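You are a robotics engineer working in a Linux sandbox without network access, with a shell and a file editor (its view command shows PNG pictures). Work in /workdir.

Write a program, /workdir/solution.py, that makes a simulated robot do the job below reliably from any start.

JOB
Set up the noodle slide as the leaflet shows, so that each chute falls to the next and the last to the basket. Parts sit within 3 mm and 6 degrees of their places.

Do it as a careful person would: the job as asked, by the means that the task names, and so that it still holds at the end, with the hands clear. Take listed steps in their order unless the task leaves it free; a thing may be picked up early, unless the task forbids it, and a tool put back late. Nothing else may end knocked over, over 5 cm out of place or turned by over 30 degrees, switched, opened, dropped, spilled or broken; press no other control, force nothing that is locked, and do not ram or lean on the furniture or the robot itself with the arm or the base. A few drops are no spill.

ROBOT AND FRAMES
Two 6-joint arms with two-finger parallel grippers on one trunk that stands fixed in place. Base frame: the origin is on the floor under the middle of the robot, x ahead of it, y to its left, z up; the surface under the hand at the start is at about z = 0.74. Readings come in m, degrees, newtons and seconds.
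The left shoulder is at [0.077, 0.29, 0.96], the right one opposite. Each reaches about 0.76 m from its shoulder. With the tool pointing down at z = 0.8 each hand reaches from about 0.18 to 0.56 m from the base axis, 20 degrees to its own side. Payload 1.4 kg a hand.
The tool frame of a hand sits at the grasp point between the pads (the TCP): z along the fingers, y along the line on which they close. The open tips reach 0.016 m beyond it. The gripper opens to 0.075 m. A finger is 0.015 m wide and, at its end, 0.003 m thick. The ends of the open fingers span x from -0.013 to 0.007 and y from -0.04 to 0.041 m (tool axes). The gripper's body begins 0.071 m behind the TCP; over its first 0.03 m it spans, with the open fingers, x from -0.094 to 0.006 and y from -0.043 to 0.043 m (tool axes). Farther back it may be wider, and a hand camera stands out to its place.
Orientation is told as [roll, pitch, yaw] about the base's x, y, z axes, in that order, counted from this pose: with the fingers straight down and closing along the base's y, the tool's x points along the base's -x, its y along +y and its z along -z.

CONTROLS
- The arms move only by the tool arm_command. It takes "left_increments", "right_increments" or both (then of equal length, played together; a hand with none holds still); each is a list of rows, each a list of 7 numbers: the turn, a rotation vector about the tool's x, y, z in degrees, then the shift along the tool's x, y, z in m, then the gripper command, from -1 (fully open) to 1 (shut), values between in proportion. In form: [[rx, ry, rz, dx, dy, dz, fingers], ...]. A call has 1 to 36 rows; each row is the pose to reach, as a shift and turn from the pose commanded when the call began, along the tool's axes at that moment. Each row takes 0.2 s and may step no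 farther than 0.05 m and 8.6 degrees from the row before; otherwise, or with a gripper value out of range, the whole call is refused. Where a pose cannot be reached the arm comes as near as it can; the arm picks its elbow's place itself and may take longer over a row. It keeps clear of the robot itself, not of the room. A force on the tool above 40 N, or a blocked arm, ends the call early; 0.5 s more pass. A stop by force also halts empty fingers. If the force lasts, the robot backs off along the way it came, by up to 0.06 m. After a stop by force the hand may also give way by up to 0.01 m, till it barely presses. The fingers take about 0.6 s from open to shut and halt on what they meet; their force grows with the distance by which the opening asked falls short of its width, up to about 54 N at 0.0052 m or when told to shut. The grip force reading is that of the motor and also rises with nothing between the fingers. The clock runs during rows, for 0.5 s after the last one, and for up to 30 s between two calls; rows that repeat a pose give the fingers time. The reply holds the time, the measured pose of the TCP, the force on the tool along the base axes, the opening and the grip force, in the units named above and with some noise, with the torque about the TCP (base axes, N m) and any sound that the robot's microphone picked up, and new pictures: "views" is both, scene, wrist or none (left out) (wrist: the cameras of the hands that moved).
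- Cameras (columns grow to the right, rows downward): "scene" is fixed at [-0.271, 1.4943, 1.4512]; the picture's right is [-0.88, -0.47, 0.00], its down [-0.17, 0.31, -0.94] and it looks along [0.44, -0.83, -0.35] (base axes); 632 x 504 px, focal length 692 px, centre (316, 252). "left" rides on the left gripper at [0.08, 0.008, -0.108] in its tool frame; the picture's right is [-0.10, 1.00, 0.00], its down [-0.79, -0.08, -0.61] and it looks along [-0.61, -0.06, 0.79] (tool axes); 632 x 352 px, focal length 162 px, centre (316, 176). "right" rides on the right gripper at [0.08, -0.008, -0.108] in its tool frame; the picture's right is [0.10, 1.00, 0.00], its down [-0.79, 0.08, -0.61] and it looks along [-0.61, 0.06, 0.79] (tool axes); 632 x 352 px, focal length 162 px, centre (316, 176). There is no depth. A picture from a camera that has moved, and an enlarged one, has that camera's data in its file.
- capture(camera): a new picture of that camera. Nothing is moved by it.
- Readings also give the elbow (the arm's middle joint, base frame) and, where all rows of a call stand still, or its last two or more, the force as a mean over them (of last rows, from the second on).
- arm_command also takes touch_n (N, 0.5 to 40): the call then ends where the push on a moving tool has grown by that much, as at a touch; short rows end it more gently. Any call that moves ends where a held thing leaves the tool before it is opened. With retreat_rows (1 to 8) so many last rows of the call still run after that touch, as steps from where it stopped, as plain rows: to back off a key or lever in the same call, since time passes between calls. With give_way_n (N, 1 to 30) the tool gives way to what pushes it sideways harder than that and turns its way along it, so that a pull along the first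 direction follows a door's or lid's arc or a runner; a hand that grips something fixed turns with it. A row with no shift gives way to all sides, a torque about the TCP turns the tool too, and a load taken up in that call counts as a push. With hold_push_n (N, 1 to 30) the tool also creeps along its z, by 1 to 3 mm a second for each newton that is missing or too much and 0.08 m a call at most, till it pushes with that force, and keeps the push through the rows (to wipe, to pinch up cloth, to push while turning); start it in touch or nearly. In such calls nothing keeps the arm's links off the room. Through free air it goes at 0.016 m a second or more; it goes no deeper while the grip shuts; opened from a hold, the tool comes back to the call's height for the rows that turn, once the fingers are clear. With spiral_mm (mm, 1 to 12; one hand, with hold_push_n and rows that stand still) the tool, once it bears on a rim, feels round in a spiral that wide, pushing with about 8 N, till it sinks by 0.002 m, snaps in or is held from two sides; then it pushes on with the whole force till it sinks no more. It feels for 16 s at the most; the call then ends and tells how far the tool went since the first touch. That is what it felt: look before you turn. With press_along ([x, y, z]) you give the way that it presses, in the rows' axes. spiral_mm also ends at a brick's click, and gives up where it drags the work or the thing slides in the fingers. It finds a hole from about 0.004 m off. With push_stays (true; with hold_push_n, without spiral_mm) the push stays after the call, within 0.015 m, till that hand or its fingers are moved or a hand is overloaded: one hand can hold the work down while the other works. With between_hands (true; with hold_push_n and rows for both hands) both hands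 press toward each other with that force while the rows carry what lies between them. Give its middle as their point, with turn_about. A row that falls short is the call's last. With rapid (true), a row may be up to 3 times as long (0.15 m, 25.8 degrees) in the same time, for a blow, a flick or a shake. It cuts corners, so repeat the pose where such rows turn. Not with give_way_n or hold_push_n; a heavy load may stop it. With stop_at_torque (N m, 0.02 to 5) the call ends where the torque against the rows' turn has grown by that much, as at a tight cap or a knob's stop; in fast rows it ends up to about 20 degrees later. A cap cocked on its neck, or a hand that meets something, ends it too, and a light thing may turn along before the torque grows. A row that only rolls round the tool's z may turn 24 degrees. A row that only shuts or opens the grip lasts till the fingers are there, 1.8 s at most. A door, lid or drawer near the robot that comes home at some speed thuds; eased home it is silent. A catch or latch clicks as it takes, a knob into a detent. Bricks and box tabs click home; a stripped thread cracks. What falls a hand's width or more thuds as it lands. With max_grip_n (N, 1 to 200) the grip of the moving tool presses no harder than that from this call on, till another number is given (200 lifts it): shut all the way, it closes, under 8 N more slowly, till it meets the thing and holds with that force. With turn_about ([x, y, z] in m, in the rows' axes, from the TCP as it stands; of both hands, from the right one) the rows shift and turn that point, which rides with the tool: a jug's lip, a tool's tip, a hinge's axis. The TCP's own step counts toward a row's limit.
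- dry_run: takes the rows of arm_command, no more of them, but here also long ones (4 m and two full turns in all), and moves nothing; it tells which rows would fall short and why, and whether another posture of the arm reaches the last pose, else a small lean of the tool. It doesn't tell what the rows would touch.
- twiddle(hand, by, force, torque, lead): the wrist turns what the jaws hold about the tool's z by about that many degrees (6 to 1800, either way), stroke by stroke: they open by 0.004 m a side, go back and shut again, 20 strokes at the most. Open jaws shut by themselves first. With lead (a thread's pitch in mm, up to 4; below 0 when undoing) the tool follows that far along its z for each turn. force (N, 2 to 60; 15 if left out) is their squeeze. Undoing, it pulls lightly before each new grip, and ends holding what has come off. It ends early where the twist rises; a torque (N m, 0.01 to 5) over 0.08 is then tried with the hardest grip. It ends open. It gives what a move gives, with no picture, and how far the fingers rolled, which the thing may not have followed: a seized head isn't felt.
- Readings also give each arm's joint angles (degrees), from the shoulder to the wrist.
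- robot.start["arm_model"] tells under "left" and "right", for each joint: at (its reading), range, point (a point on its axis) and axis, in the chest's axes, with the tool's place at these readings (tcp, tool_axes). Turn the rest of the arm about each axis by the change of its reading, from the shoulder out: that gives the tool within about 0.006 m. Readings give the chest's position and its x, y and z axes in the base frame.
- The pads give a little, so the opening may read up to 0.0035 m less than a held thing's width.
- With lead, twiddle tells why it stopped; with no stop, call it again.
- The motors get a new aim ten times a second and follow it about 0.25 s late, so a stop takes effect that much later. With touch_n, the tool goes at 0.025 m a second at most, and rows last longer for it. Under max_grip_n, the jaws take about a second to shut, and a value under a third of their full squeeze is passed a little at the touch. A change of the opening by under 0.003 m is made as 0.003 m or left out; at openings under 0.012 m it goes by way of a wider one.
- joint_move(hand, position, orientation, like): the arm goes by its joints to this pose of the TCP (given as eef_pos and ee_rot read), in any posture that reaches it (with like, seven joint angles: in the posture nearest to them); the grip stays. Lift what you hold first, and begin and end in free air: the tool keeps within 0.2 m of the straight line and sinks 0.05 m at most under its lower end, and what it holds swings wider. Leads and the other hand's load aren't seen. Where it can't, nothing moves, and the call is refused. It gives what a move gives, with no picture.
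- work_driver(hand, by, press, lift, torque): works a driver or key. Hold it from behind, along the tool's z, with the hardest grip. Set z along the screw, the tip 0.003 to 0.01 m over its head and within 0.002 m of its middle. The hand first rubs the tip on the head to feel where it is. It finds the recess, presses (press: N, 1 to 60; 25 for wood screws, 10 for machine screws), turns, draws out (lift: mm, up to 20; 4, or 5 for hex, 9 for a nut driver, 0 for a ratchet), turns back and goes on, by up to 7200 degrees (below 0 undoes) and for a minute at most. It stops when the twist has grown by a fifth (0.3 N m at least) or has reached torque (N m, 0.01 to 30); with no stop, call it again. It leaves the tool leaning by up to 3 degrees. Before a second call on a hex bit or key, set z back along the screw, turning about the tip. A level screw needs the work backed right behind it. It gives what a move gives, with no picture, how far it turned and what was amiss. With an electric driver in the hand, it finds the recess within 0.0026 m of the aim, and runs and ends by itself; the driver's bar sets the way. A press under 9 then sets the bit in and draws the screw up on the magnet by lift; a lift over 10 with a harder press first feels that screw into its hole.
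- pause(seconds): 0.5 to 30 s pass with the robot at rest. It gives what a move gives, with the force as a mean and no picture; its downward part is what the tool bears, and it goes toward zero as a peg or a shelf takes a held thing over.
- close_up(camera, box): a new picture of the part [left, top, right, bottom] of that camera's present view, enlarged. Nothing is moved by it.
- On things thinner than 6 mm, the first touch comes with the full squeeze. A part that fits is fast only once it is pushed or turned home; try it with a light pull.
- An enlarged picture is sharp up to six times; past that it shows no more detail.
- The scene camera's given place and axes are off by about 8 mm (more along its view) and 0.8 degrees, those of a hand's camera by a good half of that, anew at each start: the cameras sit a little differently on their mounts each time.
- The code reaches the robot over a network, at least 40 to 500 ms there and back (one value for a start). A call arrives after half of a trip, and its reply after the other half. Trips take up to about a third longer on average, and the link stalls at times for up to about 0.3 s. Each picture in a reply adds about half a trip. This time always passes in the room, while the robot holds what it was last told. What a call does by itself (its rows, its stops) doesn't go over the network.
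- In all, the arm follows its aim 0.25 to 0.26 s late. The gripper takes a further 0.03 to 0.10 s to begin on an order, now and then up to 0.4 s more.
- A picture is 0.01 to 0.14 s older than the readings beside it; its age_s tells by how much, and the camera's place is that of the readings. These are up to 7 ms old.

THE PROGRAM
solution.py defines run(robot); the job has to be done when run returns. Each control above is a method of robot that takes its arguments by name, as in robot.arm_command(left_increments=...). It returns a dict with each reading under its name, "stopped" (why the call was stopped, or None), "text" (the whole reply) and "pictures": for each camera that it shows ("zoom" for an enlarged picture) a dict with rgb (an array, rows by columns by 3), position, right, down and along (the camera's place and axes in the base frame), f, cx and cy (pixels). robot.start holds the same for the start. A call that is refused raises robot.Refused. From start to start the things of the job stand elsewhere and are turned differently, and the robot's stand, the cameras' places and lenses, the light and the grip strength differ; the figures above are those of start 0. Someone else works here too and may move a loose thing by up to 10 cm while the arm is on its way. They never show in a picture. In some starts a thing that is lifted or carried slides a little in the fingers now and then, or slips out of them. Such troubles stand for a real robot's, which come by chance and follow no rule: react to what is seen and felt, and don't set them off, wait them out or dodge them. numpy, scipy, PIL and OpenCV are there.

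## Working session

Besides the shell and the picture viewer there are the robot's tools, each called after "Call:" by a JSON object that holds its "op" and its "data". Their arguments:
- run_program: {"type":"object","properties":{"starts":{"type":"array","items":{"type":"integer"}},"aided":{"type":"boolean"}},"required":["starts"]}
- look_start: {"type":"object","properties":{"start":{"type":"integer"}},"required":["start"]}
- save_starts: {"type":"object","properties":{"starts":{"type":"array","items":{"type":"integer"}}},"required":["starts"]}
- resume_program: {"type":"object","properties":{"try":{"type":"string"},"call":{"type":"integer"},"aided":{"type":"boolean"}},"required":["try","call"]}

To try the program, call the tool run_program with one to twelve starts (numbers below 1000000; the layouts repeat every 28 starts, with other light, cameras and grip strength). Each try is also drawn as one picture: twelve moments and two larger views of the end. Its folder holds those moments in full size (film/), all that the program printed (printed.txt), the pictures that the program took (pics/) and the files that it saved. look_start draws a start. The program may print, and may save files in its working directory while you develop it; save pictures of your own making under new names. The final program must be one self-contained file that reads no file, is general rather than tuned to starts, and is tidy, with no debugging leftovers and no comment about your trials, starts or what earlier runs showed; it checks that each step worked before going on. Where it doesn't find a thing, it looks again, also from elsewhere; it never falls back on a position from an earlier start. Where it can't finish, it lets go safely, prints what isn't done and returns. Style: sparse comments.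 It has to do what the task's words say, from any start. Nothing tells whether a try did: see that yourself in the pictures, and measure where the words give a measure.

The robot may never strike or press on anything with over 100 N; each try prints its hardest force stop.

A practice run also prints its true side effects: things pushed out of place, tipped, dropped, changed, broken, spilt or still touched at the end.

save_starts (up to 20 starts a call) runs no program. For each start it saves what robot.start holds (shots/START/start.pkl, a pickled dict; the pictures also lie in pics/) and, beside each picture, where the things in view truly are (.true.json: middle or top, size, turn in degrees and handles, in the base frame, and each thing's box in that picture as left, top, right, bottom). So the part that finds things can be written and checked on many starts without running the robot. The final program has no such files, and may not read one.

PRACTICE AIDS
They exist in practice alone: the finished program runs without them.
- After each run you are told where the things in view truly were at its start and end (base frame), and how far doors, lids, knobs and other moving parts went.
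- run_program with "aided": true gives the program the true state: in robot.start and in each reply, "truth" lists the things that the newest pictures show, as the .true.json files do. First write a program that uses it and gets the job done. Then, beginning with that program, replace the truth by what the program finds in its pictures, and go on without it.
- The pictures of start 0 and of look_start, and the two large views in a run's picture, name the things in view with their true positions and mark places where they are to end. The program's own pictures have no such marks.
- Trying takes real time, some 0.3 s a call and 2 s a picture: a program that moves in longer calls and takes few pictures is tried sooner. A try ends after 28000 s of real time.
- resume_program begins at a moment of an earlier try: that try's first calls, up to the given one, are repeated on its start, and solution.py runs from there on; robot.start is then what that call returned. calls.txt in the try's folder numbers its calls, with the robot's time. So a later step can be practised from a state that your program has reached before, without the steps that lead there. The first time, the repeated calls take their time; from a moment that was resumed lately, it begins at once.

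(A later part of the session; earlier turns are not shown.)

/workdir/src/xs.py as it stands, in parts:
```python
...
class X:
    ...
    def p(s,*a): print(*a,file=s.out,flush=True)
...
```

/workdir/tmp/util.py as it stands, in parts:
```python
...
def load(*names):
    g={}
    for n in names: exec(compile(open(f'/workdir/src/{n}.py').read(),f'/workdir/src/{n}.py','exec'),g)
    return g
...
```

```bash
cd /workdir && cat src/xs.py src/x5.py tmp/util.py tmp/shp.py tmp/geo1.py tmp/geo5.py; ls runs start0 start0/pics pics | head -60
```

```text
import pickle
np.set_printoptions(precision=2,suppress=True,linewidth=200)
def NS(p): return type('P',(),p)
def post_shape(): return Shape(turned([(0,0),(13.5,0),(13.05,6),(13.05,40),(13.5,50),(0,50)],GREEN),peg(6,BEVEL,50,62,CREAM,GREEN))
def mmdeg(d): return (d*[1000,1000,1000,57.3,57.3,57.3]).round(1)
class X:
    def __init__(s,robot):
        s.robot=robot; s.arms=[Arm(robot,'left'),Arm(robot,'right')]; s.cal=Calibration(s.arms); s.log=[]; s.out=open('log.txt','w')
        s.truth0=robot.start['truth']
        t=s.things('noodle slide base')[0]
        s.base=Body(upright(*t['centre'][:2],TABLE,rad(t['yaw'])),None,base_shape())
        send=robot.arm_command
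        def logged(**kw):
            r=send(**kw); t=[l for l in r['text'].split('\n') if not l.startswith(('left_','right_','time','chest')) and 'joints allow' not in l]
            if t or r['stopped']: s.p('  NOTE',r['stopped'],t)
            return r
        for A in s.arms: A.robot=type('R',(),dict(arm_command=staticmethod(logged),close_up=staticmethod(robot.close_up)))
    def park(s,A): s.go(A,pose(hand_axes(rad(30*A.chain.sign),0),(0.27,0.45*A.chain.sign,0.98)))
    def p(s,*a): print(*a,file=s.out,flush=True)
    def things(s,name,truth=None):
        truth=truth or s.truth0
        if isinstance(truth,dict): truth=truth.get('things') or [t for v in truth.values() for t in v]
        return [t for t in truth if t['name']==name]
    def hand(s,A): return Body(A.tool,None,finger_shape(A.width*1000))
    def go(s,A,T,line=False,**kw):
        q=A.chain.ik(T); assert A.chain.margin(q)>0.02,(T,q)
        path=[A.chain.ik(blend(A.tool,T,k/6)) for k in range(1,7)] if line else [q]
        A.follow(path,**kw); d=apart(A.aim,A.reading)
        if d[0]>0.012 or d[1]>0.06: s.p('OFF',d); raise RuntimeError('off')
    def corners(s,b,m=0.006):
        lo,hi=b.shape.low-m,b.shape.high+m
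        return apply(b.place(),[(x,y,z) for x in(lo[0],hi[0]) for y in(lo[1],hi[1]) for z in(lo[2],hi[2])])
    def sight(s,A,others=()):
        pic=A.picture(s.corners(s.base,0.02))
        cam=Body(A.tool@A.mount,s.cal.camera_doubt(A)+spread(.003,.3)); v=View(pic,cam,A.grey); T0=cam.T; s.base.doubt=None
        bodies=[s.base,s.hand(A),*others]
        fit([v],bodies,[s.base],(40,20,8,4)); cam.doubt=spread(.02,4); d=fit([v],bodies,[s.base],(4,3))[cam]
        m=s.cal.add(A,inv(s.base.T)@cam.T,d); s.base.T=s.cal.places[-1]
        s.p('sight',A.side,round(s.base.match,2),s.base.seen,mmdeg(offset(T0,cam.T)),mmdeg(np.sqrt(np.diag(d))),'misfit',round(m,1),'drift',mmdeg(A.drift))
        s.log.append(('sight',A.side,pic,A.read_angles,cam.T,s.base.T))
    def calibrate(s,A):
        c=s.base.T[:3,3]; sg=A.chain.sign
        for dx,dy,z,h,l in ((-0.1,0.1,0.98,-20,0),(-0.08,0.12,0.92,-70,5),(-0.12,0.0,0.92,20,10),(-0.15,0.05,0.88,-20,45),(-0.05,0.05,0.9,-10,30)):
            for extra in range(0,40,3):
                T=pose(hand_axes(rad(h*sg),rad(l+extra)),(c[0]+dx,c[1]+dy*sg,z))
                if A.chain.margin(A.chain.ik(T))>0.08: s.go(A,T,rest=4); s.sight(A); break
        s.p('errors',np.degrees(A.errors[:6]),mmdeg(A.errors[6:]),'base',s.base.T[:3,3]*1000,deg(yaw_of(s.base.T)))
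    def servo(s,A,T,tol=0.0007,tries=6,dither=False):
        qd=A.chain.ik(T); errs=[]
        for k in range(tries):
            e=qd-A.q; err=A.tool[:3,3]-T[:3,3]; errs.append(round(1000*norm(err[:2]),1))
            if norm(err[:2])<tol and np.abs(e).max()<rad(.6): break
            qa=A.chain.ik(A.aim)+A.errors[:6]; lag=qa-A.q
            if dither and k==0:
                rows=[A.chain.fk(qd-A.errors[:6]+A.PLAY*a*np.array([1,1,-1,1,1,1])) for a in (2.2,2.2,-1.9,-1.9,1.6,1.6,-1.3,-1.3,1,1,-.8,-.8,.5,.5,0,0)]
                A.send(rows); continue
            sg=np.sign(e); new=qd+sg*np.maximum(lag*sg,0.8*A.PLAY)
            new=np.where(np.abs(e)<0.2*A.PLAY,qa,new)
            A.send([A.chain.fk(new-A.errors[:6])]*3)
        else: errs.append(round(1000*norm((A.tool[:3,3]-T[:3,3])[:2]),1))
        s.p('servo',dither,errs)
    def grip(s,A,w,force=30):
        A.opening=w; A.send([A.aim]*3,max_grip_n=force)
    def creep(s,A,T,point,tol=0.0006,tries=8):
        errs=[]
        for k in range(tries+1):
            err=apply(A.tool,point)-apply(T,point); errs.append((round(1000*norm(err[:2]),1),round(1000*err[2],1)))
            qd=A.chain.ik(T); e=qd-A.q
            if k==tries or norm(err[:2])<tol and abs(err[2])<2.5*tol and np.abs(e[3:]).max()<rad(1.2): break
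            s.step(A,T,point)
        return errs
    def step(s,A,T,point,rows=2):
        e=A.chain.ik(T)-A.q; e[3:]*=np.abs(e[3:])>rad(1.0)
        for _ in range(2):
            q=A.q+e; F=A.chain.fk(q); J=A.chain.jacobian(q); r=F[:3,:3]@point
            e[:3]+=np.linalg.solve(J[:3,:3]+np.cross(J[3:,:3].T,r).T,apply(T,point)-apply(F,point))
        lag=A.chain.ik(A.aim)-A.read_angles; sg=np.sign(e)
        new=np.where(np.abs(e)<rad(0.04),lag*0.5,e+sg*np.clip(lag*sg,0.8*A.PLAY,1.5*A.PLAY))
        A.send([A.chain.fk(A.read_angles+new)]*rows)

def run(robot):
    x=X(robot)
    try: go(x,robot)
    finally: pickle.dump(x.log,open('log.pkl','wb'))
def go(x,robot):
    W,A=x.arms
    x.park(A); x.calibrate(W); x.park(W); x.calibrate(A)
    x.go(A,pose(hand_axes(0,rad(30)),(0.47,-0.27,0.95)),rest=4)
    pic=A.picture([(0.4,-0.1,0.75),(0.7,-0.5,0.75),(0.7,-0.1,0.75),(0.4,-0.5,0.75)]); v=View(pic,Body(A.tool@A.mount),A.grey)
    yy,xx=np.nonzero(cv2.erode(likeness(pic['rgb'],A.grey)[...,YELLOW],np.ones((3,3)))>0.7); sp=v.on_level([np.median(xx),np.median(yy)],0.76); x.p('spout',sp)
    box=np.array([(a,b,c) for a in(-1,1) for b in(-1,1) for c in(-1,1)])
    for h,l,dx,dy,z in ((0,30,-0.05,0.03,0.9),(-50,25,-0.08,0.05,0.9),(50,30,-0.08,0.02,0.9),(0,45,-0.02,0.03,0.88),(20,50,-0.08,0.06,0.87)):
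        T=pose(hand_axes(rad(h),rad(l)),(sp[0]+dx,max(sp[1]+dy,-0.26),z))
        if A.chain.margin(A.chain.ik(T))<0.05: x.p('skip'); continue
        x.go(A,T,rest=4); x.log.append(('spout',A.picture(sp+box*[0.03,0.03,0.015]),A.tool@A.mount,sp))
        if l>40:
            for zz in (0.76,0.93): x.log.append(('riser',A.picture([0.592,-0.375,zz]+box*0.01),A.tool@A.mount))
    x.go(A,pose(hand_axes(rad(10),rad(20)),(0.42,-0.2,0.9)))
    x.go(W,pose(hand_axes(rad(-80),rad(15)),(0.40,0.27,0.90)))
    S=post_shape(); posts=[Body(upright(*t['centre'][:2],TRAY,rad(t['yaw'])),None,S) for t in x.things('post piece')]
    post=min(posts,key=lambda b:norm(b.T[:2,3]-[0.43,-0.1]))
    R=hand_axes(rad(10),rad(25)); G=pose(R,post.T[:3,3]+[0,0,0.020]); A.opening=0.045
    x.go(A,G@shift(0,0,-0.06),True,rest=4)
    pic=A.picture(x.corners(post,0.015)); cam=Body(A.tool@A.mount,x.cal.camera_doubt(A)); post.doubt=spread([.01,.01,.0003],[.1,.1,10]); T0=cam.T; P0=post.T
    fit([View(pic,cam,A.grey)],posts+[x.hand(A)],[post],(30,12,5,3)); post.T=T0@inv(cam.T)@post.T
    x.p('post',post.match,mmdeg(offset(P0,post.T)))
    G=pose(R,post.T[:3,3]+[0,0,0.020])
    x.go(A,G,True,rest=2); x.p(x.creep(A,G,np.zeros(3),0.001)); x.grip(A,0,200); x.p('width',A.width,A.reply['right_grasp_force'])
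    held=inv(A.tool)@post.T
    x.go(A,moved(G,[0,0,0.09]),True)
    slot=shift(-0.035,-0.07,0.022)
    def stereo(held):
        target=x.base.T@slot; pts=np.r_[x.corners(Body(A.tool@held,None,S),0.003),apply(target,box*[0.015,0.015,0.002])]
        pics=[a.picture(pts) for a in (A,W)]
        cams=[Body(a.tool@a.mount,x.cal.camera_doubt(a)) for a in (A,W)]; T0=[c.T for c in cams]
        b=Body(inv(A.mount)@held,spread(.003,5),S,cams[0]); hs=[Body(inv(a.mount),None,finger_shape(a.width*1000),c) for a,c in zip((A,W),cams)]
        B=Body(x.base.T,spread([.003,.003,1e-5],[.001,.001,1]),x.base.shape); vs=[View(p,c,a.grey) for p,c,a in zip(pics,cams,(A,W))]
        fit(vs,[b,B]+hs,[B],(20,8)); d=fit(vs,[b,B]+hs,[b,B],(40,16,6,3))
        new=A.mount@b.T; Bl=T0[0]@inv(cams[0].T)@B.T
        tr=max(x.things('post piece',A.shot['truth']),key=lambda t:t['centre'][2]); rel=inv(B.T)@b.place()
        x.p('stereo',round(b.match,2),round(B.match,2),'slid',mmdeg(offset(held,new)),'cams',mmdeg(offset(T0[0],cams[0].T)),mmdeg(offset(T0[1],cams[1].T)),'est',1000*apply(upright(.499,.03,.74,rad(-91))@rel,[0,0,0.031]),round(deg(tilt_of(rel)),1),'true',tr['centre'],tr['tilt'])
        x.log.append(('stereo',pics,[c.T for c in cams],b.place(),B.T,A.width))
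        return new,Bl
    for n,(dx,dy,dyaw,depth) in enumerate(((0,0,0,0),(1.2,0,0,0),(0,-1.2,5,0),(0,2,0,0),(-2,0,0,0),(0,-3.5,0,12),(0,3.5,0,12))):
        x.p('--- try',dx,dy,dyaw)
        x.go(A,moved(x.base.T@slot,[0,0,0.024])@inv(held),n>0,rest=4)
        held,B=stereo(held); goal=B@slot@upright(dx/1000,dy/1000,0,rad(dyaw)); pt=held[:3,3]
        T=moved(goal,[0,0,0.015])@inv(held); x.go(A,T,True,rest=1); x.p(x.creep(A,T,pt))
        for z in (0.012,0.008,0.004,-0.001):
            x.step(A,moved(goal,[0,0,z])@inv(held),pt); o=offset(B@slot,A.tool@held); x.p(z,mmdeg(o),A.force)
            if o[2]>z+0.003: break
        for k in range(depth//3):
            A.send([moved(A.aim,[0,0,-0.003])]*2); x.p('push',mmdeg(offset(B@slot,A.tool@held)),A.force)
        held,_=stereo(held)
    x.go(A,moved(x.base.T@slot,[0,0,0.024])@inv(held),True)
import sys, json, pickle, glob
sys.path.insert(0,'/workdir/src')
import numpy as np, cv2
from PIL import Image
np.set_printoptions(precision=4,suppress=True,linewidth=200)
def loadpic(path):
    d=json.load(open(path.replace('.png','.json')))
    d={k:(np.array(v) if isinstance(v,list) else v) for k,v in d.items()}
    d['rgb']=np.array(Image.open(path).convert('RGB')); return d
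def mont(ims,n,out):
    h=max(i.shape[0] for i in ims); w=max(i.shape[1] for i in ims)
    M=np.zeros((h*((len(ims)+n-1)//n),w*n,3),np.uint8)
    for k,i in enumerate(ims): M[(k//n)*h:(k//n)*h+i.shape[0],(k%n)*w:(k%n)*w+i.shape[1]]=i
    Image.fromarray(M).save(out)
def load(*names):
    g={}
    for n in names: exec(compile(open(f'/workdir/src/{n}.py').read(),f'/workdir/src/{n}.py','exec'),g)
    return g
def campose(p):
    T=np.eye(4); R=np.c_[p['right'],p['down'],p['along']]; U,_,V=np.linalg.svd(R); T[:3,:3]=U@V; T[:3,3]=p['position']; return T
def overlay(G,view,bodies,sought=None,scale=1,crop=None):
    im=cv2.resize(view.rgb,None,fx=scale,fy=scale,interpolation=cv2.INTER_CUBIC)
    for b in (sought or bodies):
        o=G['Outline'](view,b,bodies)
        if not len(o): continue
        o.search(4); w,_=o.pull(np.zeros(len(o)),1.0)
        for p,ww in zip(o.p,w):
            q=np.round((p+0.5)*scale-0.5).astype(int)
            cv2.circle(im,tuple(int(v) for v in q),1 if scale>1 else 0,(255,255,0) if ww>0.5 else (255,0,255),-1)
    return im
from geo1 import *
def NS(p): return type('P',(),p)
PB=dict(h=22,ax=-35,ay=-70,bx=-95,by=25,cx=0,cy=85,pg=6,ph=12,pb=1.6,pz=1.6,r1x=-28,r2x=42,r3x=112,ry=7.5,r1=24,r2=24,rd=7.5,rd1=7.5,px=120,py=85,pw=21,pl=26,pd=15,kx=90,ky=-70.3,kw=44.25,kl=29.7,kd=15)
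PP=dict(r0=13.4,z0=7,r=12.8,z1=43,r2=13.4,h=50,pg=6,ph=12,pb=1.7,pz=2)
def post_shape(p):
    p=NS(p); return Shape(turned([(0,0),(p.r0,0),(p.r,p.z0),(p.r,p.z1),(p.r2,p.h),(0,p.h)],GREEN),peg(p.pg,(p.pb,p.pz),p.h,p.h+p.ph,CREAM,GREEN))
PC=dict(r0=22,r1=27,h=50,w=2.5)
def cup_shape(p):
    p=NS(p); return Shape(turned([(0,0),(p.r0,0),(p.r1,p.h),(p.r1-p.w,p.h),(p.r0-p.w,5),(0,5)],NAVY))
PD=dict(r0=22.5,r1=22.5,h=24,w=2.5,f=14)
def dish_shape(p):
    p=NS(p); return Shape(turned([(0,0),(p.r0,0),(p.r1,p.h),(p.r1-p.w,p.h),(p.r1-p.w,p.f),(0,p.f)],WHITE))
PU=dict(a=20,b=25,h=50,s=4.3,ox=0,oy=0)
def pump_shape(p):
    p=NS(p); r=[[(i*x+o[0],j*y+o[1],z) for i,j in ((1,-1),(1,1),(-1,1),(-1,-1))] for x,y,z,o in [(0,0,0,(0,0)),(p.a,p.b,0,(0,0)),(p.a,p.b,p.h,(0,0)),(p.s,p.s,p.h,(p.ox,p.oy)),(p.s,p.s,p.h-13,(p.ox,p.oy)),(0,0,p.h-13,(p.ox,p.oy))]]
    return Shape(loft(r,WHITE))
PK=dict(a=42.5,b=28,h=38,w=2.5)
def basket_shape(p):
    p=NS(p); return Shape(squared([(0,0,0),(p.a,p.b,0),(p.a,p.b,p.h),(p.a-p.w,p.b-p.w,p.h),(p.a-p.w,p.b-p.w,3),(0,0,3)],WHITE))
PR=dict(r=7.0,z0=12,z1=193,h=205,pg=4,pb=1.2)
def riser_shape(p):
    p=NS(p); return Shape(turned([(0,p.z0),(p.r,p.z0),(p.r,p.z1),(0,p.z1)],WHITE),peg(p.pg,(p.pb,p.pb),p.z1,p.h,WHITE,WHITE),squared([(0,0,0),(p.pg-p.pb,p.pg-p.pb,0),(p.pg,p.pg,p.pb),(p.pg,p.pg,p.z0)],WHITE))
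PH=dict(x0=-85,x1=85,R=19.5,w=2.8,s=9,zc=34.6,a=4.7,rb=13.5,ew=3,bx=0)
def chute_shape(p):
    p=NS(p); t=np.linspace(0,np.pi,15); r=p.R-p.w
    def U(r): return np.r_[[(-r,p.s)],np.c_[-r*np.cos(t),-r*np.sin(t)],[(r,p.s)]]
    sec=np.r_[U(p.R),U(r)[::-1]]; mid=np.r_[U(p.R-p.w/2),U(p.R-p.w/2)[::-1]]; n=len(sec)//2
    Ry=rot(EY*rad(p.a))
    def ring(sec,x): return np.c_[np.full(len(sec),x),sec]@Ry.T+[0,0,p.zc]
    side=[GREEN]*(n-1)+[CREAM]*(n+1)
    hub=np.zeros((n,2))
    return Shape(loft([ring(mid,p.x0),ring(sec,p.x0),ring(sec,p.x1),ring(mid,p.x1)],[[CREAM]*2*n,side,[CREAM]*2*n]),
       loft([ring(hub,p.x0+.01),ring(U(r+.01),p.x0+.01),ring(U(r+.01),p.x0+p.ew),ring(hub,p.x0+p.ew)],CREAM),
       turned([(0,0),(p.rb,0),(p.rb,p.zc-p.R+2.5)],GREEN,(p.bx,0)))
PS=dict(r=9.5,h=26,L=40,rn=6,zn=10,hn=25,bw=5,b0=15,b1=25)
def spout_shape(p):
    p=NS(p)
    bar=[[(x,j*w,z) for j,z in ((1,p.b0),(1,p.b1),(-1,p.b1),(-1,p.b0))] for x,w in ((p.r-2,p.bw),(p.L-1,p.bw))]
    return Shape(turned([(0,0),(p.r,0),(p.r,p.h-1),(p.r-1,p.h),(0,p.h)],YELLOW),turned([(0,p.zn),(p.rn,p.zn),(p.rn,p.hn-1),(p.rn-1,p.hn),(0,p.hn)],YELLOW,(p.L,0)),loft(bar,YELLOW))
B={'post piece':(post_shape,PP),'dipping cup':(cup_shape,PC),'spring onion dish':(dish_shape,PD),'water pump':(pump_shape,PU),'noodle basket':(basket_shape,PK),'riser pipe':(riser_shape,PR),'bamboo chute':(chute_shape,PH),'noodle slide base':(base_shape,PB),'spout':(spout_shape,PS)}
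def truth_bodies(s):
    things={}
    for c in ['scene','left','right']:
        for t in json.load(open(f'/workdir/shots/{s}/pics/000_{c}.true.json'))['things']: things[(t['name'],tuple(t['centre']))]=t
    out=[]; S={k:f(p) for k,(f,p) in B.items()}
    for t in things.values():
        b=Body(upright(*t['centre'][:2],t['foot_top_z'][0],rad(t['yaw'])),spread([.001,.001,.0003],[.1,.1,.7]),S[t['name']]); b.name=t['name']; out.append(b)
    return out
import sys; sys.path.insert(0,'/workdir/tmp')
from util import *
G=load('kin','shape','colour','fit'); globals().update(G)
P0=dict(h=22,ax=-32,ay=-68,bx=-92,by=28,cx=4,cy=87,pg=6,ph=12,pb=2,pz=2,r1x=-26,r2x=44,r3x=114,ry=10,r1=24,r2=23.5,rd=8,rd1=8,px=122,py=85,pw=21,pl=26,pd=14,kx=91,ky=-69,kw=44,kl=29.5,kd=14)
def base_shape(p):
    p=type('P',(),p); h=p.h
    L=[squared([(0,0,0),(150,118,0),(150,118,h),(0,0,h)],BLUE,ghost=[2])]
    for at in ((p.ax,p.ay),(p.bx,p.by),(p.cx,p.cy)): L.append(peg(p.pg,(p.pb,p.pz),h,h+p.ph,GREEN,BLUE,at))
    for x,r,d in ((p.r1x,p.r1,p.rd1),(p.r2x,p.r2,p.rd),(p.r3x,p.r2,p.rd)): L.append(turned([(r+1,h),(r,h),(r,h-d),(0,h-d)],BLUE,(x,p.ry),ghost=[0],n=48))
    for x,y,a,b,d in ((p.px,p.py,p.pw,p.pl,p.pd),(p.kx,p.ky,p.kw,p.kl,p.kd)): L.append(squared([(a+1,b+1,h),(a,b,h),(a,b,h-d),(0,0,h-d)],BLUE,(x,y),ghost=[0]))
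    a=np.arange(24)*np.pi/12; circ=np.c_[np.cos(a),np.sin(a)]; sq=np.array([(1,-1),(1,0),(1,1),(0,1),(-1,1),(-1,0),(-1,-1),(0,-1)])
    holes=[circ*(r+.3)+(x,p.ry) for x,r in ((p.r1x,p.r1),(p.r2x,p.r2),(p.r3x,p.r2))]+[sq*(p.pw,p.pl)+(p.px,p.py),sq*(p.kw,p.kl)+(p.kx,p.ky)]
    L.append(pierced(sq*(150,118),holes,h,BLUE))
    return Shape(*L)
def fit_shape(groups,builder,P,keys,iters=4,reach=4,prior=3.0):
    """groups: list of (views,bodies,sought-with-this-shape). Joint GN on shape parameters and free poses."""
    for it in range(iters):
        S=builder(P); dS=[builder({**P,k:P[k]+0.01}) for k in keys]
        Hs=np.eye(len(keys))/prior**2; bs=np.zeros(len(keys)); rs=[]
        for views,bodies,sought in groups:
            for b in sought: b.shape=S
            free=[]
            for body in [v.camera for v in views]+list(sought): free+=[b for b in body.chain() if b.doubt is not None and b not in free]
            n=6*len(free); H=np.zeros((n+len(keys),)*2); g=np.zeros(n+len(keys))
            for k,b in enumerate(free): H[6*k:6*k+6,6*k:6*k+6]=np.linalg.inv(b.doubt)
            for v in views:
                for b in sought:
                    o=Outline(v,b,bodies)
                    if not len(o): continue
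                    o.search(reach); now,J=o.linearise(); w,gap=o.pull(now,reach/3.5)
                    A=S.ends[:,0]; D=S.ends[:,1]-A
                    s=np.clip(((o.P[:,None]-A)*D).sum(2)/(D*D).sum(1),0,1); e=np.linalg.norm(A+s[...,None]*D-o.P[:,None],axis=2).argmin(1); s=s[np.arange(len(e)),e][:,None]
                    Js=np.array([(((d.ends[e,0]*(1-s)+d.ends[e,1]*s)-o.P)*J[:,:3]).sum(1)/0.01 for d in dS]).T
                    JJ=np.c_[o.jacobian(J,free),Js]; H+=JJ.T@(JJ*w[:,None]); g+=JJ.T@(w*gap); rs.append(gap[w>0.5])
            K=np.linalg.solve(H[:n,:n],H[:n,n:]); k0=np.linalg.solve(H[:n,:n],g[:n])
            Hs+=H[n:,n:]-H[n:,:n]@K; bs+=g[n:]-H[n:,:n]@k0
            groups_store[id(views)]=(free,K,k0)
        d=np.linalg.solve(Hs,bs)
        for views,_,_ in groups:
            free,K,k0=groups_store[id(views)]; x=k0-K@d
            for k,b in enumerate(free): b.T=nudge(b.T,x[6*k:6*k+6])
        P={**P,**{k:P[k]+x for k,x in zip(keys,d)}}
    sd=np.sqrt(np.diag(np.linalg.inv(Hs)))
    print('rms',np.concatenate(rs).std().round(3),' '.join(f'{k}={P[k]:.2f}({s:.2f})' for k,s in zip(keys,sd)))
    S=builder(P)
    for _,_,sought in groups:
        for b in sought: b.shape=S
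    return P
groups_store={}
if __name__=='__main__':
    log=pickle.load(open('runs/004_start0/log1.pkl','rb'))
    base=Body(upright(0.499,0.03,0.74,rad(-91)),None,base_shape(P0))
    ims=[]
    for side,cmd,r,z in log:
        p=r['pictures'][side]; cam=Body(campose(p),spread(0.01,4))
        vs=[View(p,cam),View(z['pictures']['zoom'],cam)]
        ims.append(overlay(G,vs[1],[base]))
        t=time.time(); fit(vs[:1],[base],[base],(24,8)); fit(vs,[base],[base],(12,4))
        print(side,base.match,base.seen,offset(campose(p),cam.T)*[1000,1000,1000,57.3,57.3,57.3],time.time()-t)
        ims.append(overlay(G,vs[1],[base]))
    mont(ims[:12],4,'tmp/a.png')
from fing import *
H=load('kin','shape','parts'); FS=H['finger_shape'](75)
log=pickle.load(open(glob.glob('/workdir/runs/005*/log2.pkl')[0],'rb'))
b11=truth_bodies(11)
for b in b11: b.d,b.doubt=b.doubt,None
views=[]
for l in log:
    if l[0] in('chute','parts'):
        side=l[1]; p=l[2]['pictures'][side]; cam=Body(campose(p),spread(.008,3))
        f=Body(inv(mount(side)),None,FS,cam); v=View(p,cam)
        fit([v],b11+[f],b11,(24,12,6,4))
        vs=[View(z['pictures']['zoom'],Body(inv(campose(p))@campose(z['pictures']['zoom']),None,None,cam),v.grey) for z in l[3]]
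        fit(vs,b11+[f],b11,(30,16,8,4))
        for w in vs: w.own=[f]
        views+=vs
O0=Outline.__init__
def init(self,view,body,bodies,spacing=4.0): O0(self,view,body,list(bodies)+getattr(view,'own',[]),spacing)
Outline.__init__=init
for b in b11: b.doubt=spread([.001,.001,.0002],[.1,.1,.7]) if b.name!='bamboo chute' else spread([.002,.001,.0002],[.2,.2,.7])
for v in views: v.camera.parent.doubt=spread(.003,.5)
fit(views,b11,b11,(10,5,3))
res={k:P for k,(f,P) in B.items()}
for rep in range(2):
  for name,(fn,_) in B.items():
    if name in('spout','noodle slide base','riser pipe'): continue
    P=res[name]; keys=[k for k in P if not (name=='bamboo chute' and k=='bx')]
    mine=[b for b in b11 if b.name==name]
    for v in views: v.camera.parent.doubt=spread(.0002,.03)
    print(name,end=' ')
    res[name]=fit_shape([(views,b11,mine)],fn,P,keys,reach=5 if rep==0 else 3,iters=3,prior=.5)
  for v in views: v.camera.parent.doubt=spread(.003,.5)
  fit(views,b11,b11,(5,3)); print([(b.name[:4],round(b.match,2)) for b in b11])
pickle.dump(res,open('shapes.pkl','wb'))
mont([cv2.rotate(overlay(G,views[i],b11),cv2.ROTATE_180) for i in (1,2,12,15,22,29)],2,'a.png')
pics:

runs:
002_start0
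003_start7
004_start0
005_start11
006_start0
007_start0
008_start0
009_start0
010_start0
011_start0
012_start0
013_start0

start0:
pics

start0/pics:
000_left.json
000_left.png
000_right.json
000_right.png
000_scene.json
000_scene.png
```

View /workdir/start0/pics/000_scene.png

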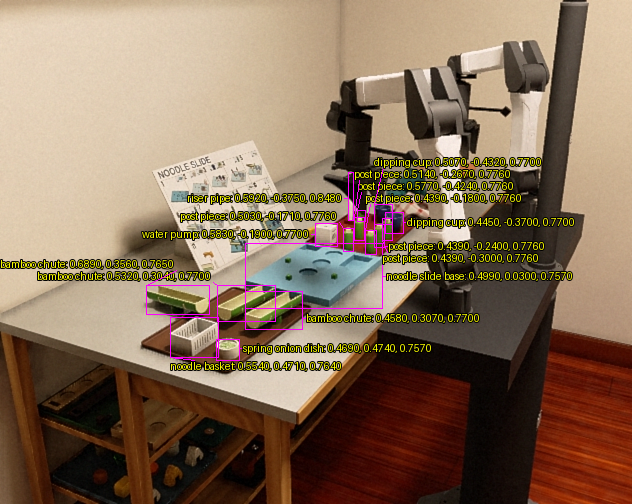

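```bash
cd /workdir && ls tmp runs/002_start0 runs/002_start0/pics runs/003_start7/pics runs/005_start11 | head -120; cat tmp/fing.py | head -30
```

```text
runs/002_start0:
calls.txt
film
film.png
pics
printed.txt
solution.py

runs/002_start0/pics:
000_left.json
000_left.png
000_right.json
000_right.png
000_scene.json
000_scene.png
001_zoom.json
001_zoom.png
002_zoom.json
002_zoom.png
003_zoom.json
003_zoom.png
004_zoom.json
004_zoom.png
005_zoom.json
005_zoom.png
006_zoom.json
006_zoom.png
007_zoom.json
007_zoom.png

runs/003_start7/pics:
000_left.json
000_left.png
000_right.json
000_right.png
000_scene.json
000_scene.png
001_zoom.json
001_zoom.png
002_zoom.json
002_zoom.png
003_zoom.json
003_zoom.png
004_zoom.json
004_zoom.png
005_zoom.json
005_zoom.png
006_zoom.json
006_zoom.png
007_zoom.json
007_zoom.png
008_zoom.json
008_zoom.png
009_zoom.json
009_zoom.png
010_zoom.json
010_zoom.png
011_zoom.json
011_zoom.png
012_zoom.json
012_zoom.png
014_zoom.json
014_zoom.png
015_zoom.json
015_zoom.png
016_zoom.json
016_zoom.png

runs/005_start11:
calls.txt
film
film.png
log2.pkl
pics
printed.txt
solution.py

tmp:
PF.pkl
a.png
a3.py
b.png
cal1.py
cams1.pkl
chk.py
col.pkl
col.py
fing.py
geo1.py
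geo2.py
geo3.py
geo4.py
geo5.py
m0.png
m1.png
m1.py
mont.py
q.py
shapes.pkl
shp.py
util.py
v1.py
v2.py
v3.py
v4.py
v5.py
from shp import *
ZS=[15,12,-2,-20,-35,-48,-58,-64,-72]
PF={}
for k,(xf,xb,yi,yo,yb) in enumerate([(3,-7,0,2,2),(6,-9,0,3,3),(6,-18,0,5,5),(6,-31,0,7,6),(6,-44,1.,13,7),(6,-58,2,16,8),(6,-76,2.5,18,10),(6,-93,3,19,12),(6,-93,3,19,12)]):
    PF.update({f'xf{k}':xf,f'xb{k}':xb,f'yi{k}':yi,f'yo{k}':yo,f'yb{k}':yb})
def fing_shape(p,w):
    L=[]
    for sg in (1,-1):
        rings=[]
        for k,z in list(enumerate(ZS))[::-1]:
            xf,xb,yi,yo,yb=(p[n+str(k)] for n in ('xf','xb','yi','yo','yb'))
            r=[(xf,sg*(w/2+yi),z),(xf,sg*(w/2+yo),z),(xb,sg*(w/2+yb),z),(xb,sg*(w/2+yi),z)]
            rings.append(r[::sg])
        rings=np.array(rings,float); rings=np.r_[[np.tile(rings[0].mean(0),(4,1))],rings,[np.tile(rings[-1].mean(0),(4,1))]]
        L.append(loft(rings,BLACK))
    S=Shape(*L); S.crease[:]=False
    return S
def body_shape(w):
    return Shape(squared([(0,0,-92),(44,38,-92),(44,38,-72),(0,0,-72)],BLACK,(-38,0)),turned([(0,-200),(29,-200),(29,-92),(0,-92)],BLACK,(-44,0)))
def readpose(r,side): return pose(Rotation.from_euler('xyz', r[side+'_ee_rot'], degrees=True).as_matrix()@TOOL_DOWN, r[side+'_eef_pos'])
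def mount(side):
    s=1 if side=='left' else -1
    return campose(dict(position=[0.08,0.008*s,-0.108],right=[-0.0975*s,0.9952,0.0005],down=[-0.787,-0.077*s,-0.6122],along=[-0.6093,-0.0597*s,0.7907]))
if __name__=='__main__':
    log=pickle.load(open(glob.glob('/workdir/runs/005*/log2.pkl')[0],'rb'))
    groups=[]; S=fing_shape(PF,75); Bd=body_shape(75)
    for l in log:
        if l[0]=='grip' and l[1]['left_width']>0.07:
            p=l[2]['pictures']['zoom']; v=View(p,Body(campose(p))); f=Body(readpose(l[1],'left'),spread(.01,3),S); bd=Body(np.eye(4),None,Bd,f)
            fit([v],[f,bd],[f],(30,12,5)); groups.append(([v],[f,bd],[f])); f.doubt=spread([.01,.01,.01],1)
```

View /workdir/tmp/b.png

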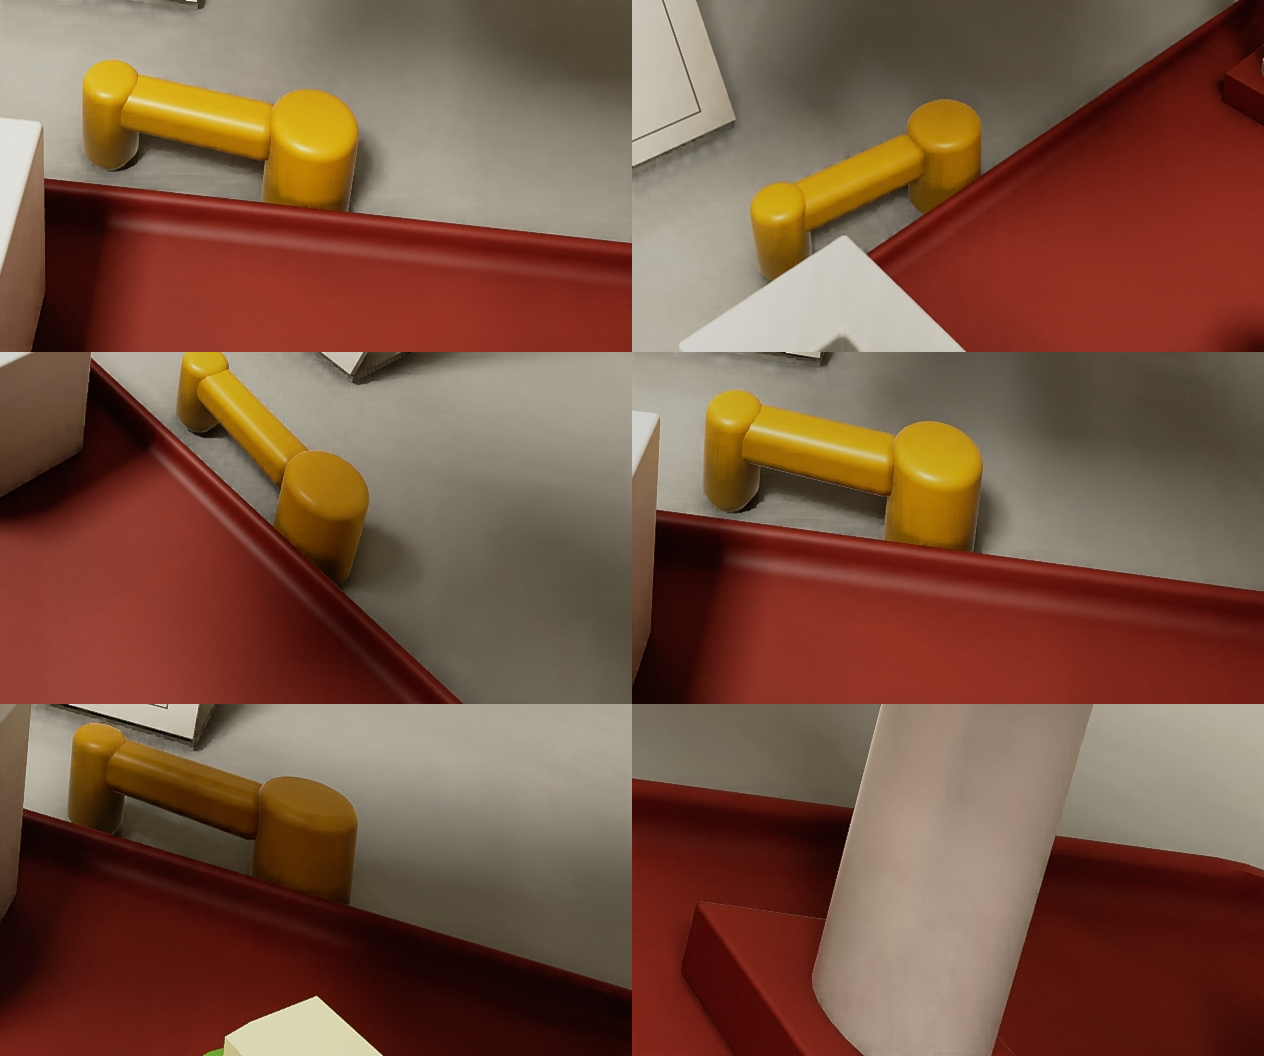

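```bash
cd /workdir && cat tmp/mont.py; python3 tmp/mont.py tmp/a.png 3 runs/003_start7/pics/0{01,02,03,04,05,06,07,08,09,10,11,12,14,15,16}_zoom.png; python3 -c "
from PIL import Image
i=Image.open('/workdir/tmp/a.png'); print(i.size); i.resize((1280,int(i.size[1]*1280/i.size[0]))).save('/workdir/tmp/a.png')"
```

```text
import sys
from PIL import Image, ImageDraw
out=sys.argv[1]; n=int(sys.argv[2]); fs=sys.argv[3:]
ims=[Image.open(f).convert('RGB') for f in fs]
w=max(i.width for i in ims); h=max(i.height for i in ims)
M=Image.new('RGB',(w*n,h*((len(ims)+n-1)//n)))
for k,(i,f) in enumerate(zip(ims,fs)):
    ImageDraw.Draw(i).text((3,3),f.split('/')[-1],fill=(255,0,255))
    M.paste(i,((k%n)*w,(k//n)*h))
M.save(out)
(1896, 2520)
```

View /workdir/tmp/a.png

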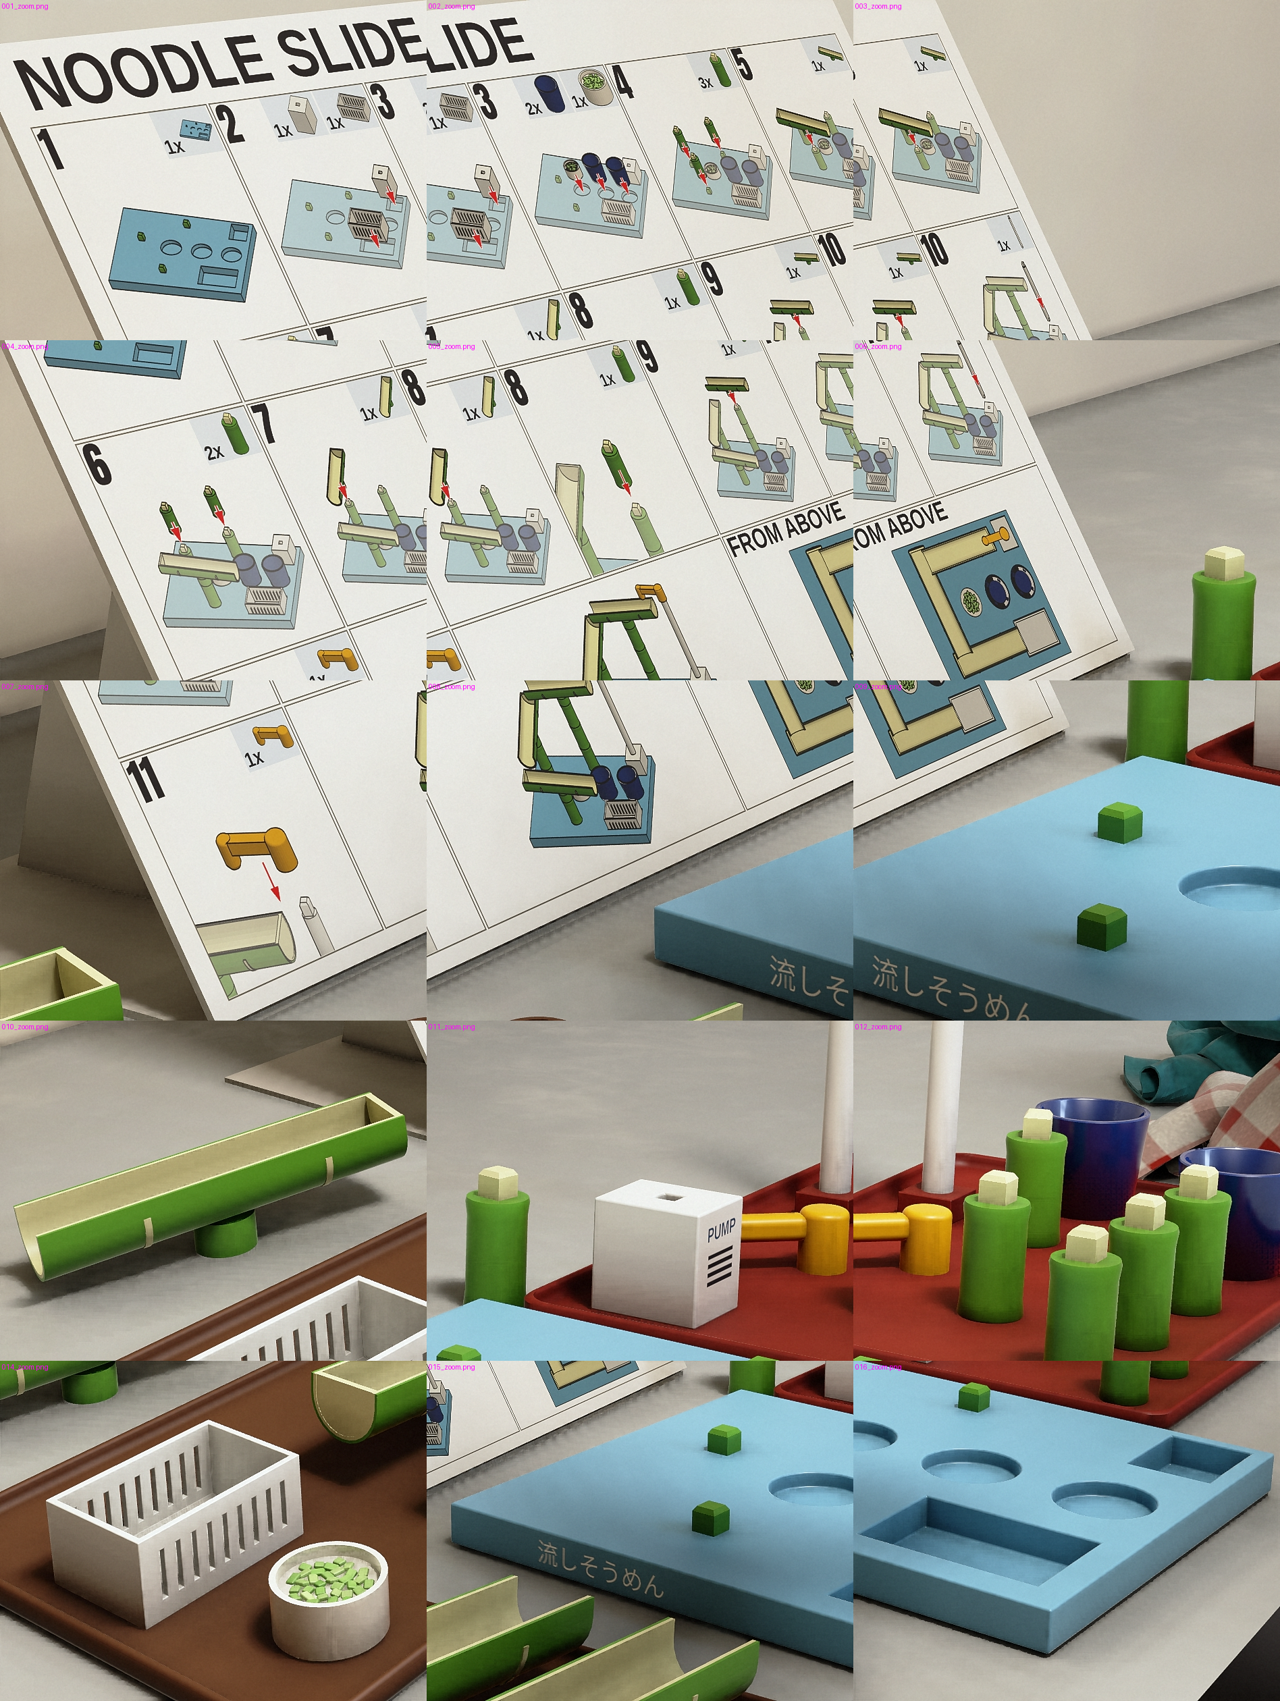

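```bash
cd /workdir && cat > tmp/q.py <<'E'
from util import *
for s in range(14):
    d=pickle.load(open(f'/workdir/shots/{s}/start.pkl','rb')); p=d['pictures']['scene']
    print(s,np.round(p['position'],2),np.round(p['along'],2),round(p['f']),p['rgb'].shape,d['pictures']['left']['f'],d['pictures']['right']['f'],np.round(d['left_eef_pos'],2),np.round(d['right_eef_pos'],2),np.round(d['chest position'],3))
print(d.keys())
print(pickle.load(open('/workdir/tmp/shapes.pkl','rb')))
E
cd tmp && python3 q.py | sed 's/np.float64//g' | cut -c1-1500; ls ../runs/005_start11/pics | head -3; ls ../runs/005_start11/pics | wc -l; ls ../runs/012_start0/film
```

```text
0 [-0.27  1.49  1.45] [ 0.44 -0.83 -0.35] 692 (504, 632, 3) 162.1 162.1 [0.31 0.12 0.99] [ 0.26 -0.46  0.99] [-0.   -0.    0.96]
1 [0.03 0.97 1.11] [ 0.49 -0.82 -0.29] 651 (504, 632, 3) 162.1 162.1 [0.32 0.24 0.99] [ 0.28 -0.43  0.99] [ 0.   -0.    0.96]
2 [0.   1.13 1.38] [ 0.38 -0.82 -0.42] 692 (504, 632, 3) 162.1 162.1 [0.27 0.07 1.01] [ 0.24 -0.48  0.99] [-0.   -0.    0.96]
3 [-0.23  1.48  1.36] [ 0.4  -0.87 -0.3 ] 692 (504, 632, 3) 162.1 162.1 [0.31 0.12 0.99] [ 0.24 -0.49  0.99] [0.   0.   0.96]
4 [-0.09  1.16  1.29] [ 0.47 -0.81 -0.35] 692 (504, 632, 3) 162.1 162.1 [0.3  0.15 0.99] [ 0.27 -0.45  1.02] [0.   0.   0.96]
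5 [ 0.39 -0.89  1.26] [ 0.18  0.86 -0.47] 593 (504, 632, 3) 162.1 162.1 [0.3  0.14 0.99] [ 0.27 -0.46  0.99] [ 0.   -0.    0.96]
6 [-0.38 -0.99  1.38] [ 0.63  0.66 -0.4 ] 692 (504, 632, 3) 162.1 162.1 [0.27 0.03 0.99] [ 0.35 -0.24  0.99] [-0.   -0.    0.96]
7 [0.02 0.76 1.1 ] [ 0.56 -0.78 -0.29] 676 (504, 632, 3) 162.1 162.1 [0.27 0.07 0.99] [ 0.23 -0.49  0.99] [-0.   -0.    0.96]
8 [-0.04 -0.74  1.18] [ 0.59  0.74 -0.33] 692 (504, 632, 3) 162.1 162.1 [0.3  0.14 0.99] [ 0.28 -0.43  1.03] [0.   0.   0.96]
9 [-0.16  0.79  1.13] [ 0.66 -0.68 -0.31] 552 (504, 632, 3) 162.1 162.1 [0.34 0.21 0.99] [ 0.28 -0.44  0.99] [-0.    0.    0.96]
10 [0.03 0.86 1.15] [ 0.5  -0.8  -0.33] 678 (504, 632, 3) 162.1 162.1 [0.29 0.16 0.99] [ 0.26 -0.46  0.99] [0.   0.   0.96]
11 [0.41 0.97 1.11] [ 0.07 -0.95 -0.31] 645 (504, 632, 3) 162.1 162.1 [0.26 0.46 0.99] [ 0.26 -0.47  0.99] [-0.    0.    0.96]
12 [-0.2  -1.13  1.12] [ 0.57  0.79 -0.2 ] 692 (504, 632, 3) 162.1 162.1 [0.27 0.44 1.01] [ 0.24 -0.48  0.99] [ 0.   -0.    0.96]
13 [ 0.26 -0.97  1.14] [ 0.34  0.88 -0.33] 684 (504, 632, 3) 162.1 162.1 [0.26 0.08 0.99] [ 0.24 -0.49  0.99] [ 0.   -0.    0.96]
dict_keys(['stopped', 'text', 'time_s', 'left_eef_pos', 'left_ee_rot', 'left_ft_force', 'left_wrist_torque', 'left_width', 'left_grasp_force', 'left_joint angles', 'left_elbow', 'right_eef_pos', 'right_ee_rot', 'right_ft_force', 'right_wrist_torque', 'right_width', 'right_grasp_force', 'right_joint angles', 'right_elbow', 'chest position', 'chest axes', 'pictures', 'arm_model'])
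{'post piece': {'r0': (13.528013947254676), 'z0': (5.951661971183861), 'r': (13.151692187585518), 'z1': (37.64511744319777), 'r2': (13.617473310026396), 'h': (49.87571968334294), 'pg': (6.052719791604663), 'ph': (12.036739200164154), 'pb': (1.4957593444617616), 'pz': (2.332655360755171)}, 'dipping cup': {'r0': (20.958512002715654), 'r1': (27.002390555613736), 'h': (49.65207400449158), 'w': (2.4363728000071294)}, 'spring onion dish': {'r0': (22.455192303460215), 'r1': (22.66111407253462), 'h': (23.33594196611837), 'w': (2.724065884018132), 'f': (14.77800619787045)}, 'water pump': {'a': (19.793085168465588), 'b': (24.760424977436244), 'h': (48.73097532179158), 's': (4.4350345546498815), 'ox': (0.43256273756982416), 'oy': (0.08644025286765034)}, 'noodle basket': {'a': (42.400445107663494), 'b': (28.158330105462518), 'h': (37.376780708818245), 'w': (3.076850818305375)}, 'riser pipe': {'r': 7.0, 'z0': 12, 'z1': 193, 'h': 205, 'pg': 4, 'pb': 1.2}, 'bamboo chute': {'x0': (-85.15807620137065), 'x1': (85.17090048261062), 'R': (19.14017802743744), 'w': (2.115792451664618), 's': (9.46638536784568), 'zc': (34.1345086185805), 'a': (4.822016466167901), 'rb': (13.700053864760704), 'ew': (3.501532413053845), 'bx': 0}, 'noodle slide base': {'h': 22, 'ax': -35, 'ay': -70, 'bx': -95, 'by': 25, 'cx': 0, 'cy': 85, 'pg': 6, 'ph': 12, 'pb': 1.6, 'pz': 1.6, 'r1x': -28, 'r2x': 42, 'r3x': 112, 'ry': 7.5, 'r1': 24, 'r2': 24, 'rd': 7.5, 'rd1': 7.5, 'px': 120, 'py': 85, 'pw': 21, 'pl': 26, 'pd': 15, 'kx'
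000_left.json
000_left.png
000_right.json
160
00_0s.png
01_23s.png
02_43s.png
03_70s.png
04_82s.png
05_99s.png
06_111s.png
07_132s.png
08_149s.png
09_176s.png
10_196s.png
11_221s.png
```

```bash
cd /workdir && cat > tmp/q.py <<'E'
from util import *
import os
fs=sorted(glob.glob('/workdir/runs/005_start11/pics/*.json'))
for f in fs:
    d=json.load(open(f))
    if 'position' in d and d['position'][2]>1.0 and abs(d['position'][1])>0.8: print(os.path.basename(f),round(d['f']),end='; ')
log=pickle.load(open(glob.glob('/workdir/runs/005*/log2.pkl')[0],'rb'))
print([l[0] for l in log])
E
cd tmp; python3 q.py
```

```text
000_scene.json 645; 002_zoom.json 1224; 006_zoom.json 1226; 008_zoom.json 1224; 012_zoom.json 1222; 016_zoom.json 1226; 019_zoom.json 1224; 080_zoom.json 3844; 081_zoom.json 3868; 082_zoom.json 1609; 083_zoom.json 1609; 084_zoom.json 3844; 085_zoom.json 1931; ['grip', 'grip', 'grip', 'grip', 'grip', 'grip', 'chute', 'chute', 'chute', 'chute', 'chute', 'parts', 'parts', 'parts', 'parts', 'parts', 'scene', 'scene', 'scene', 'scene', 'scene', 'scene']
```

```bash
cd /workdir && python3 tmp/mont.py tmp/a.png 2 runs/005_start11/pics/0{02,08,12,19}_zoom.png
```

```text
(no output)
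```

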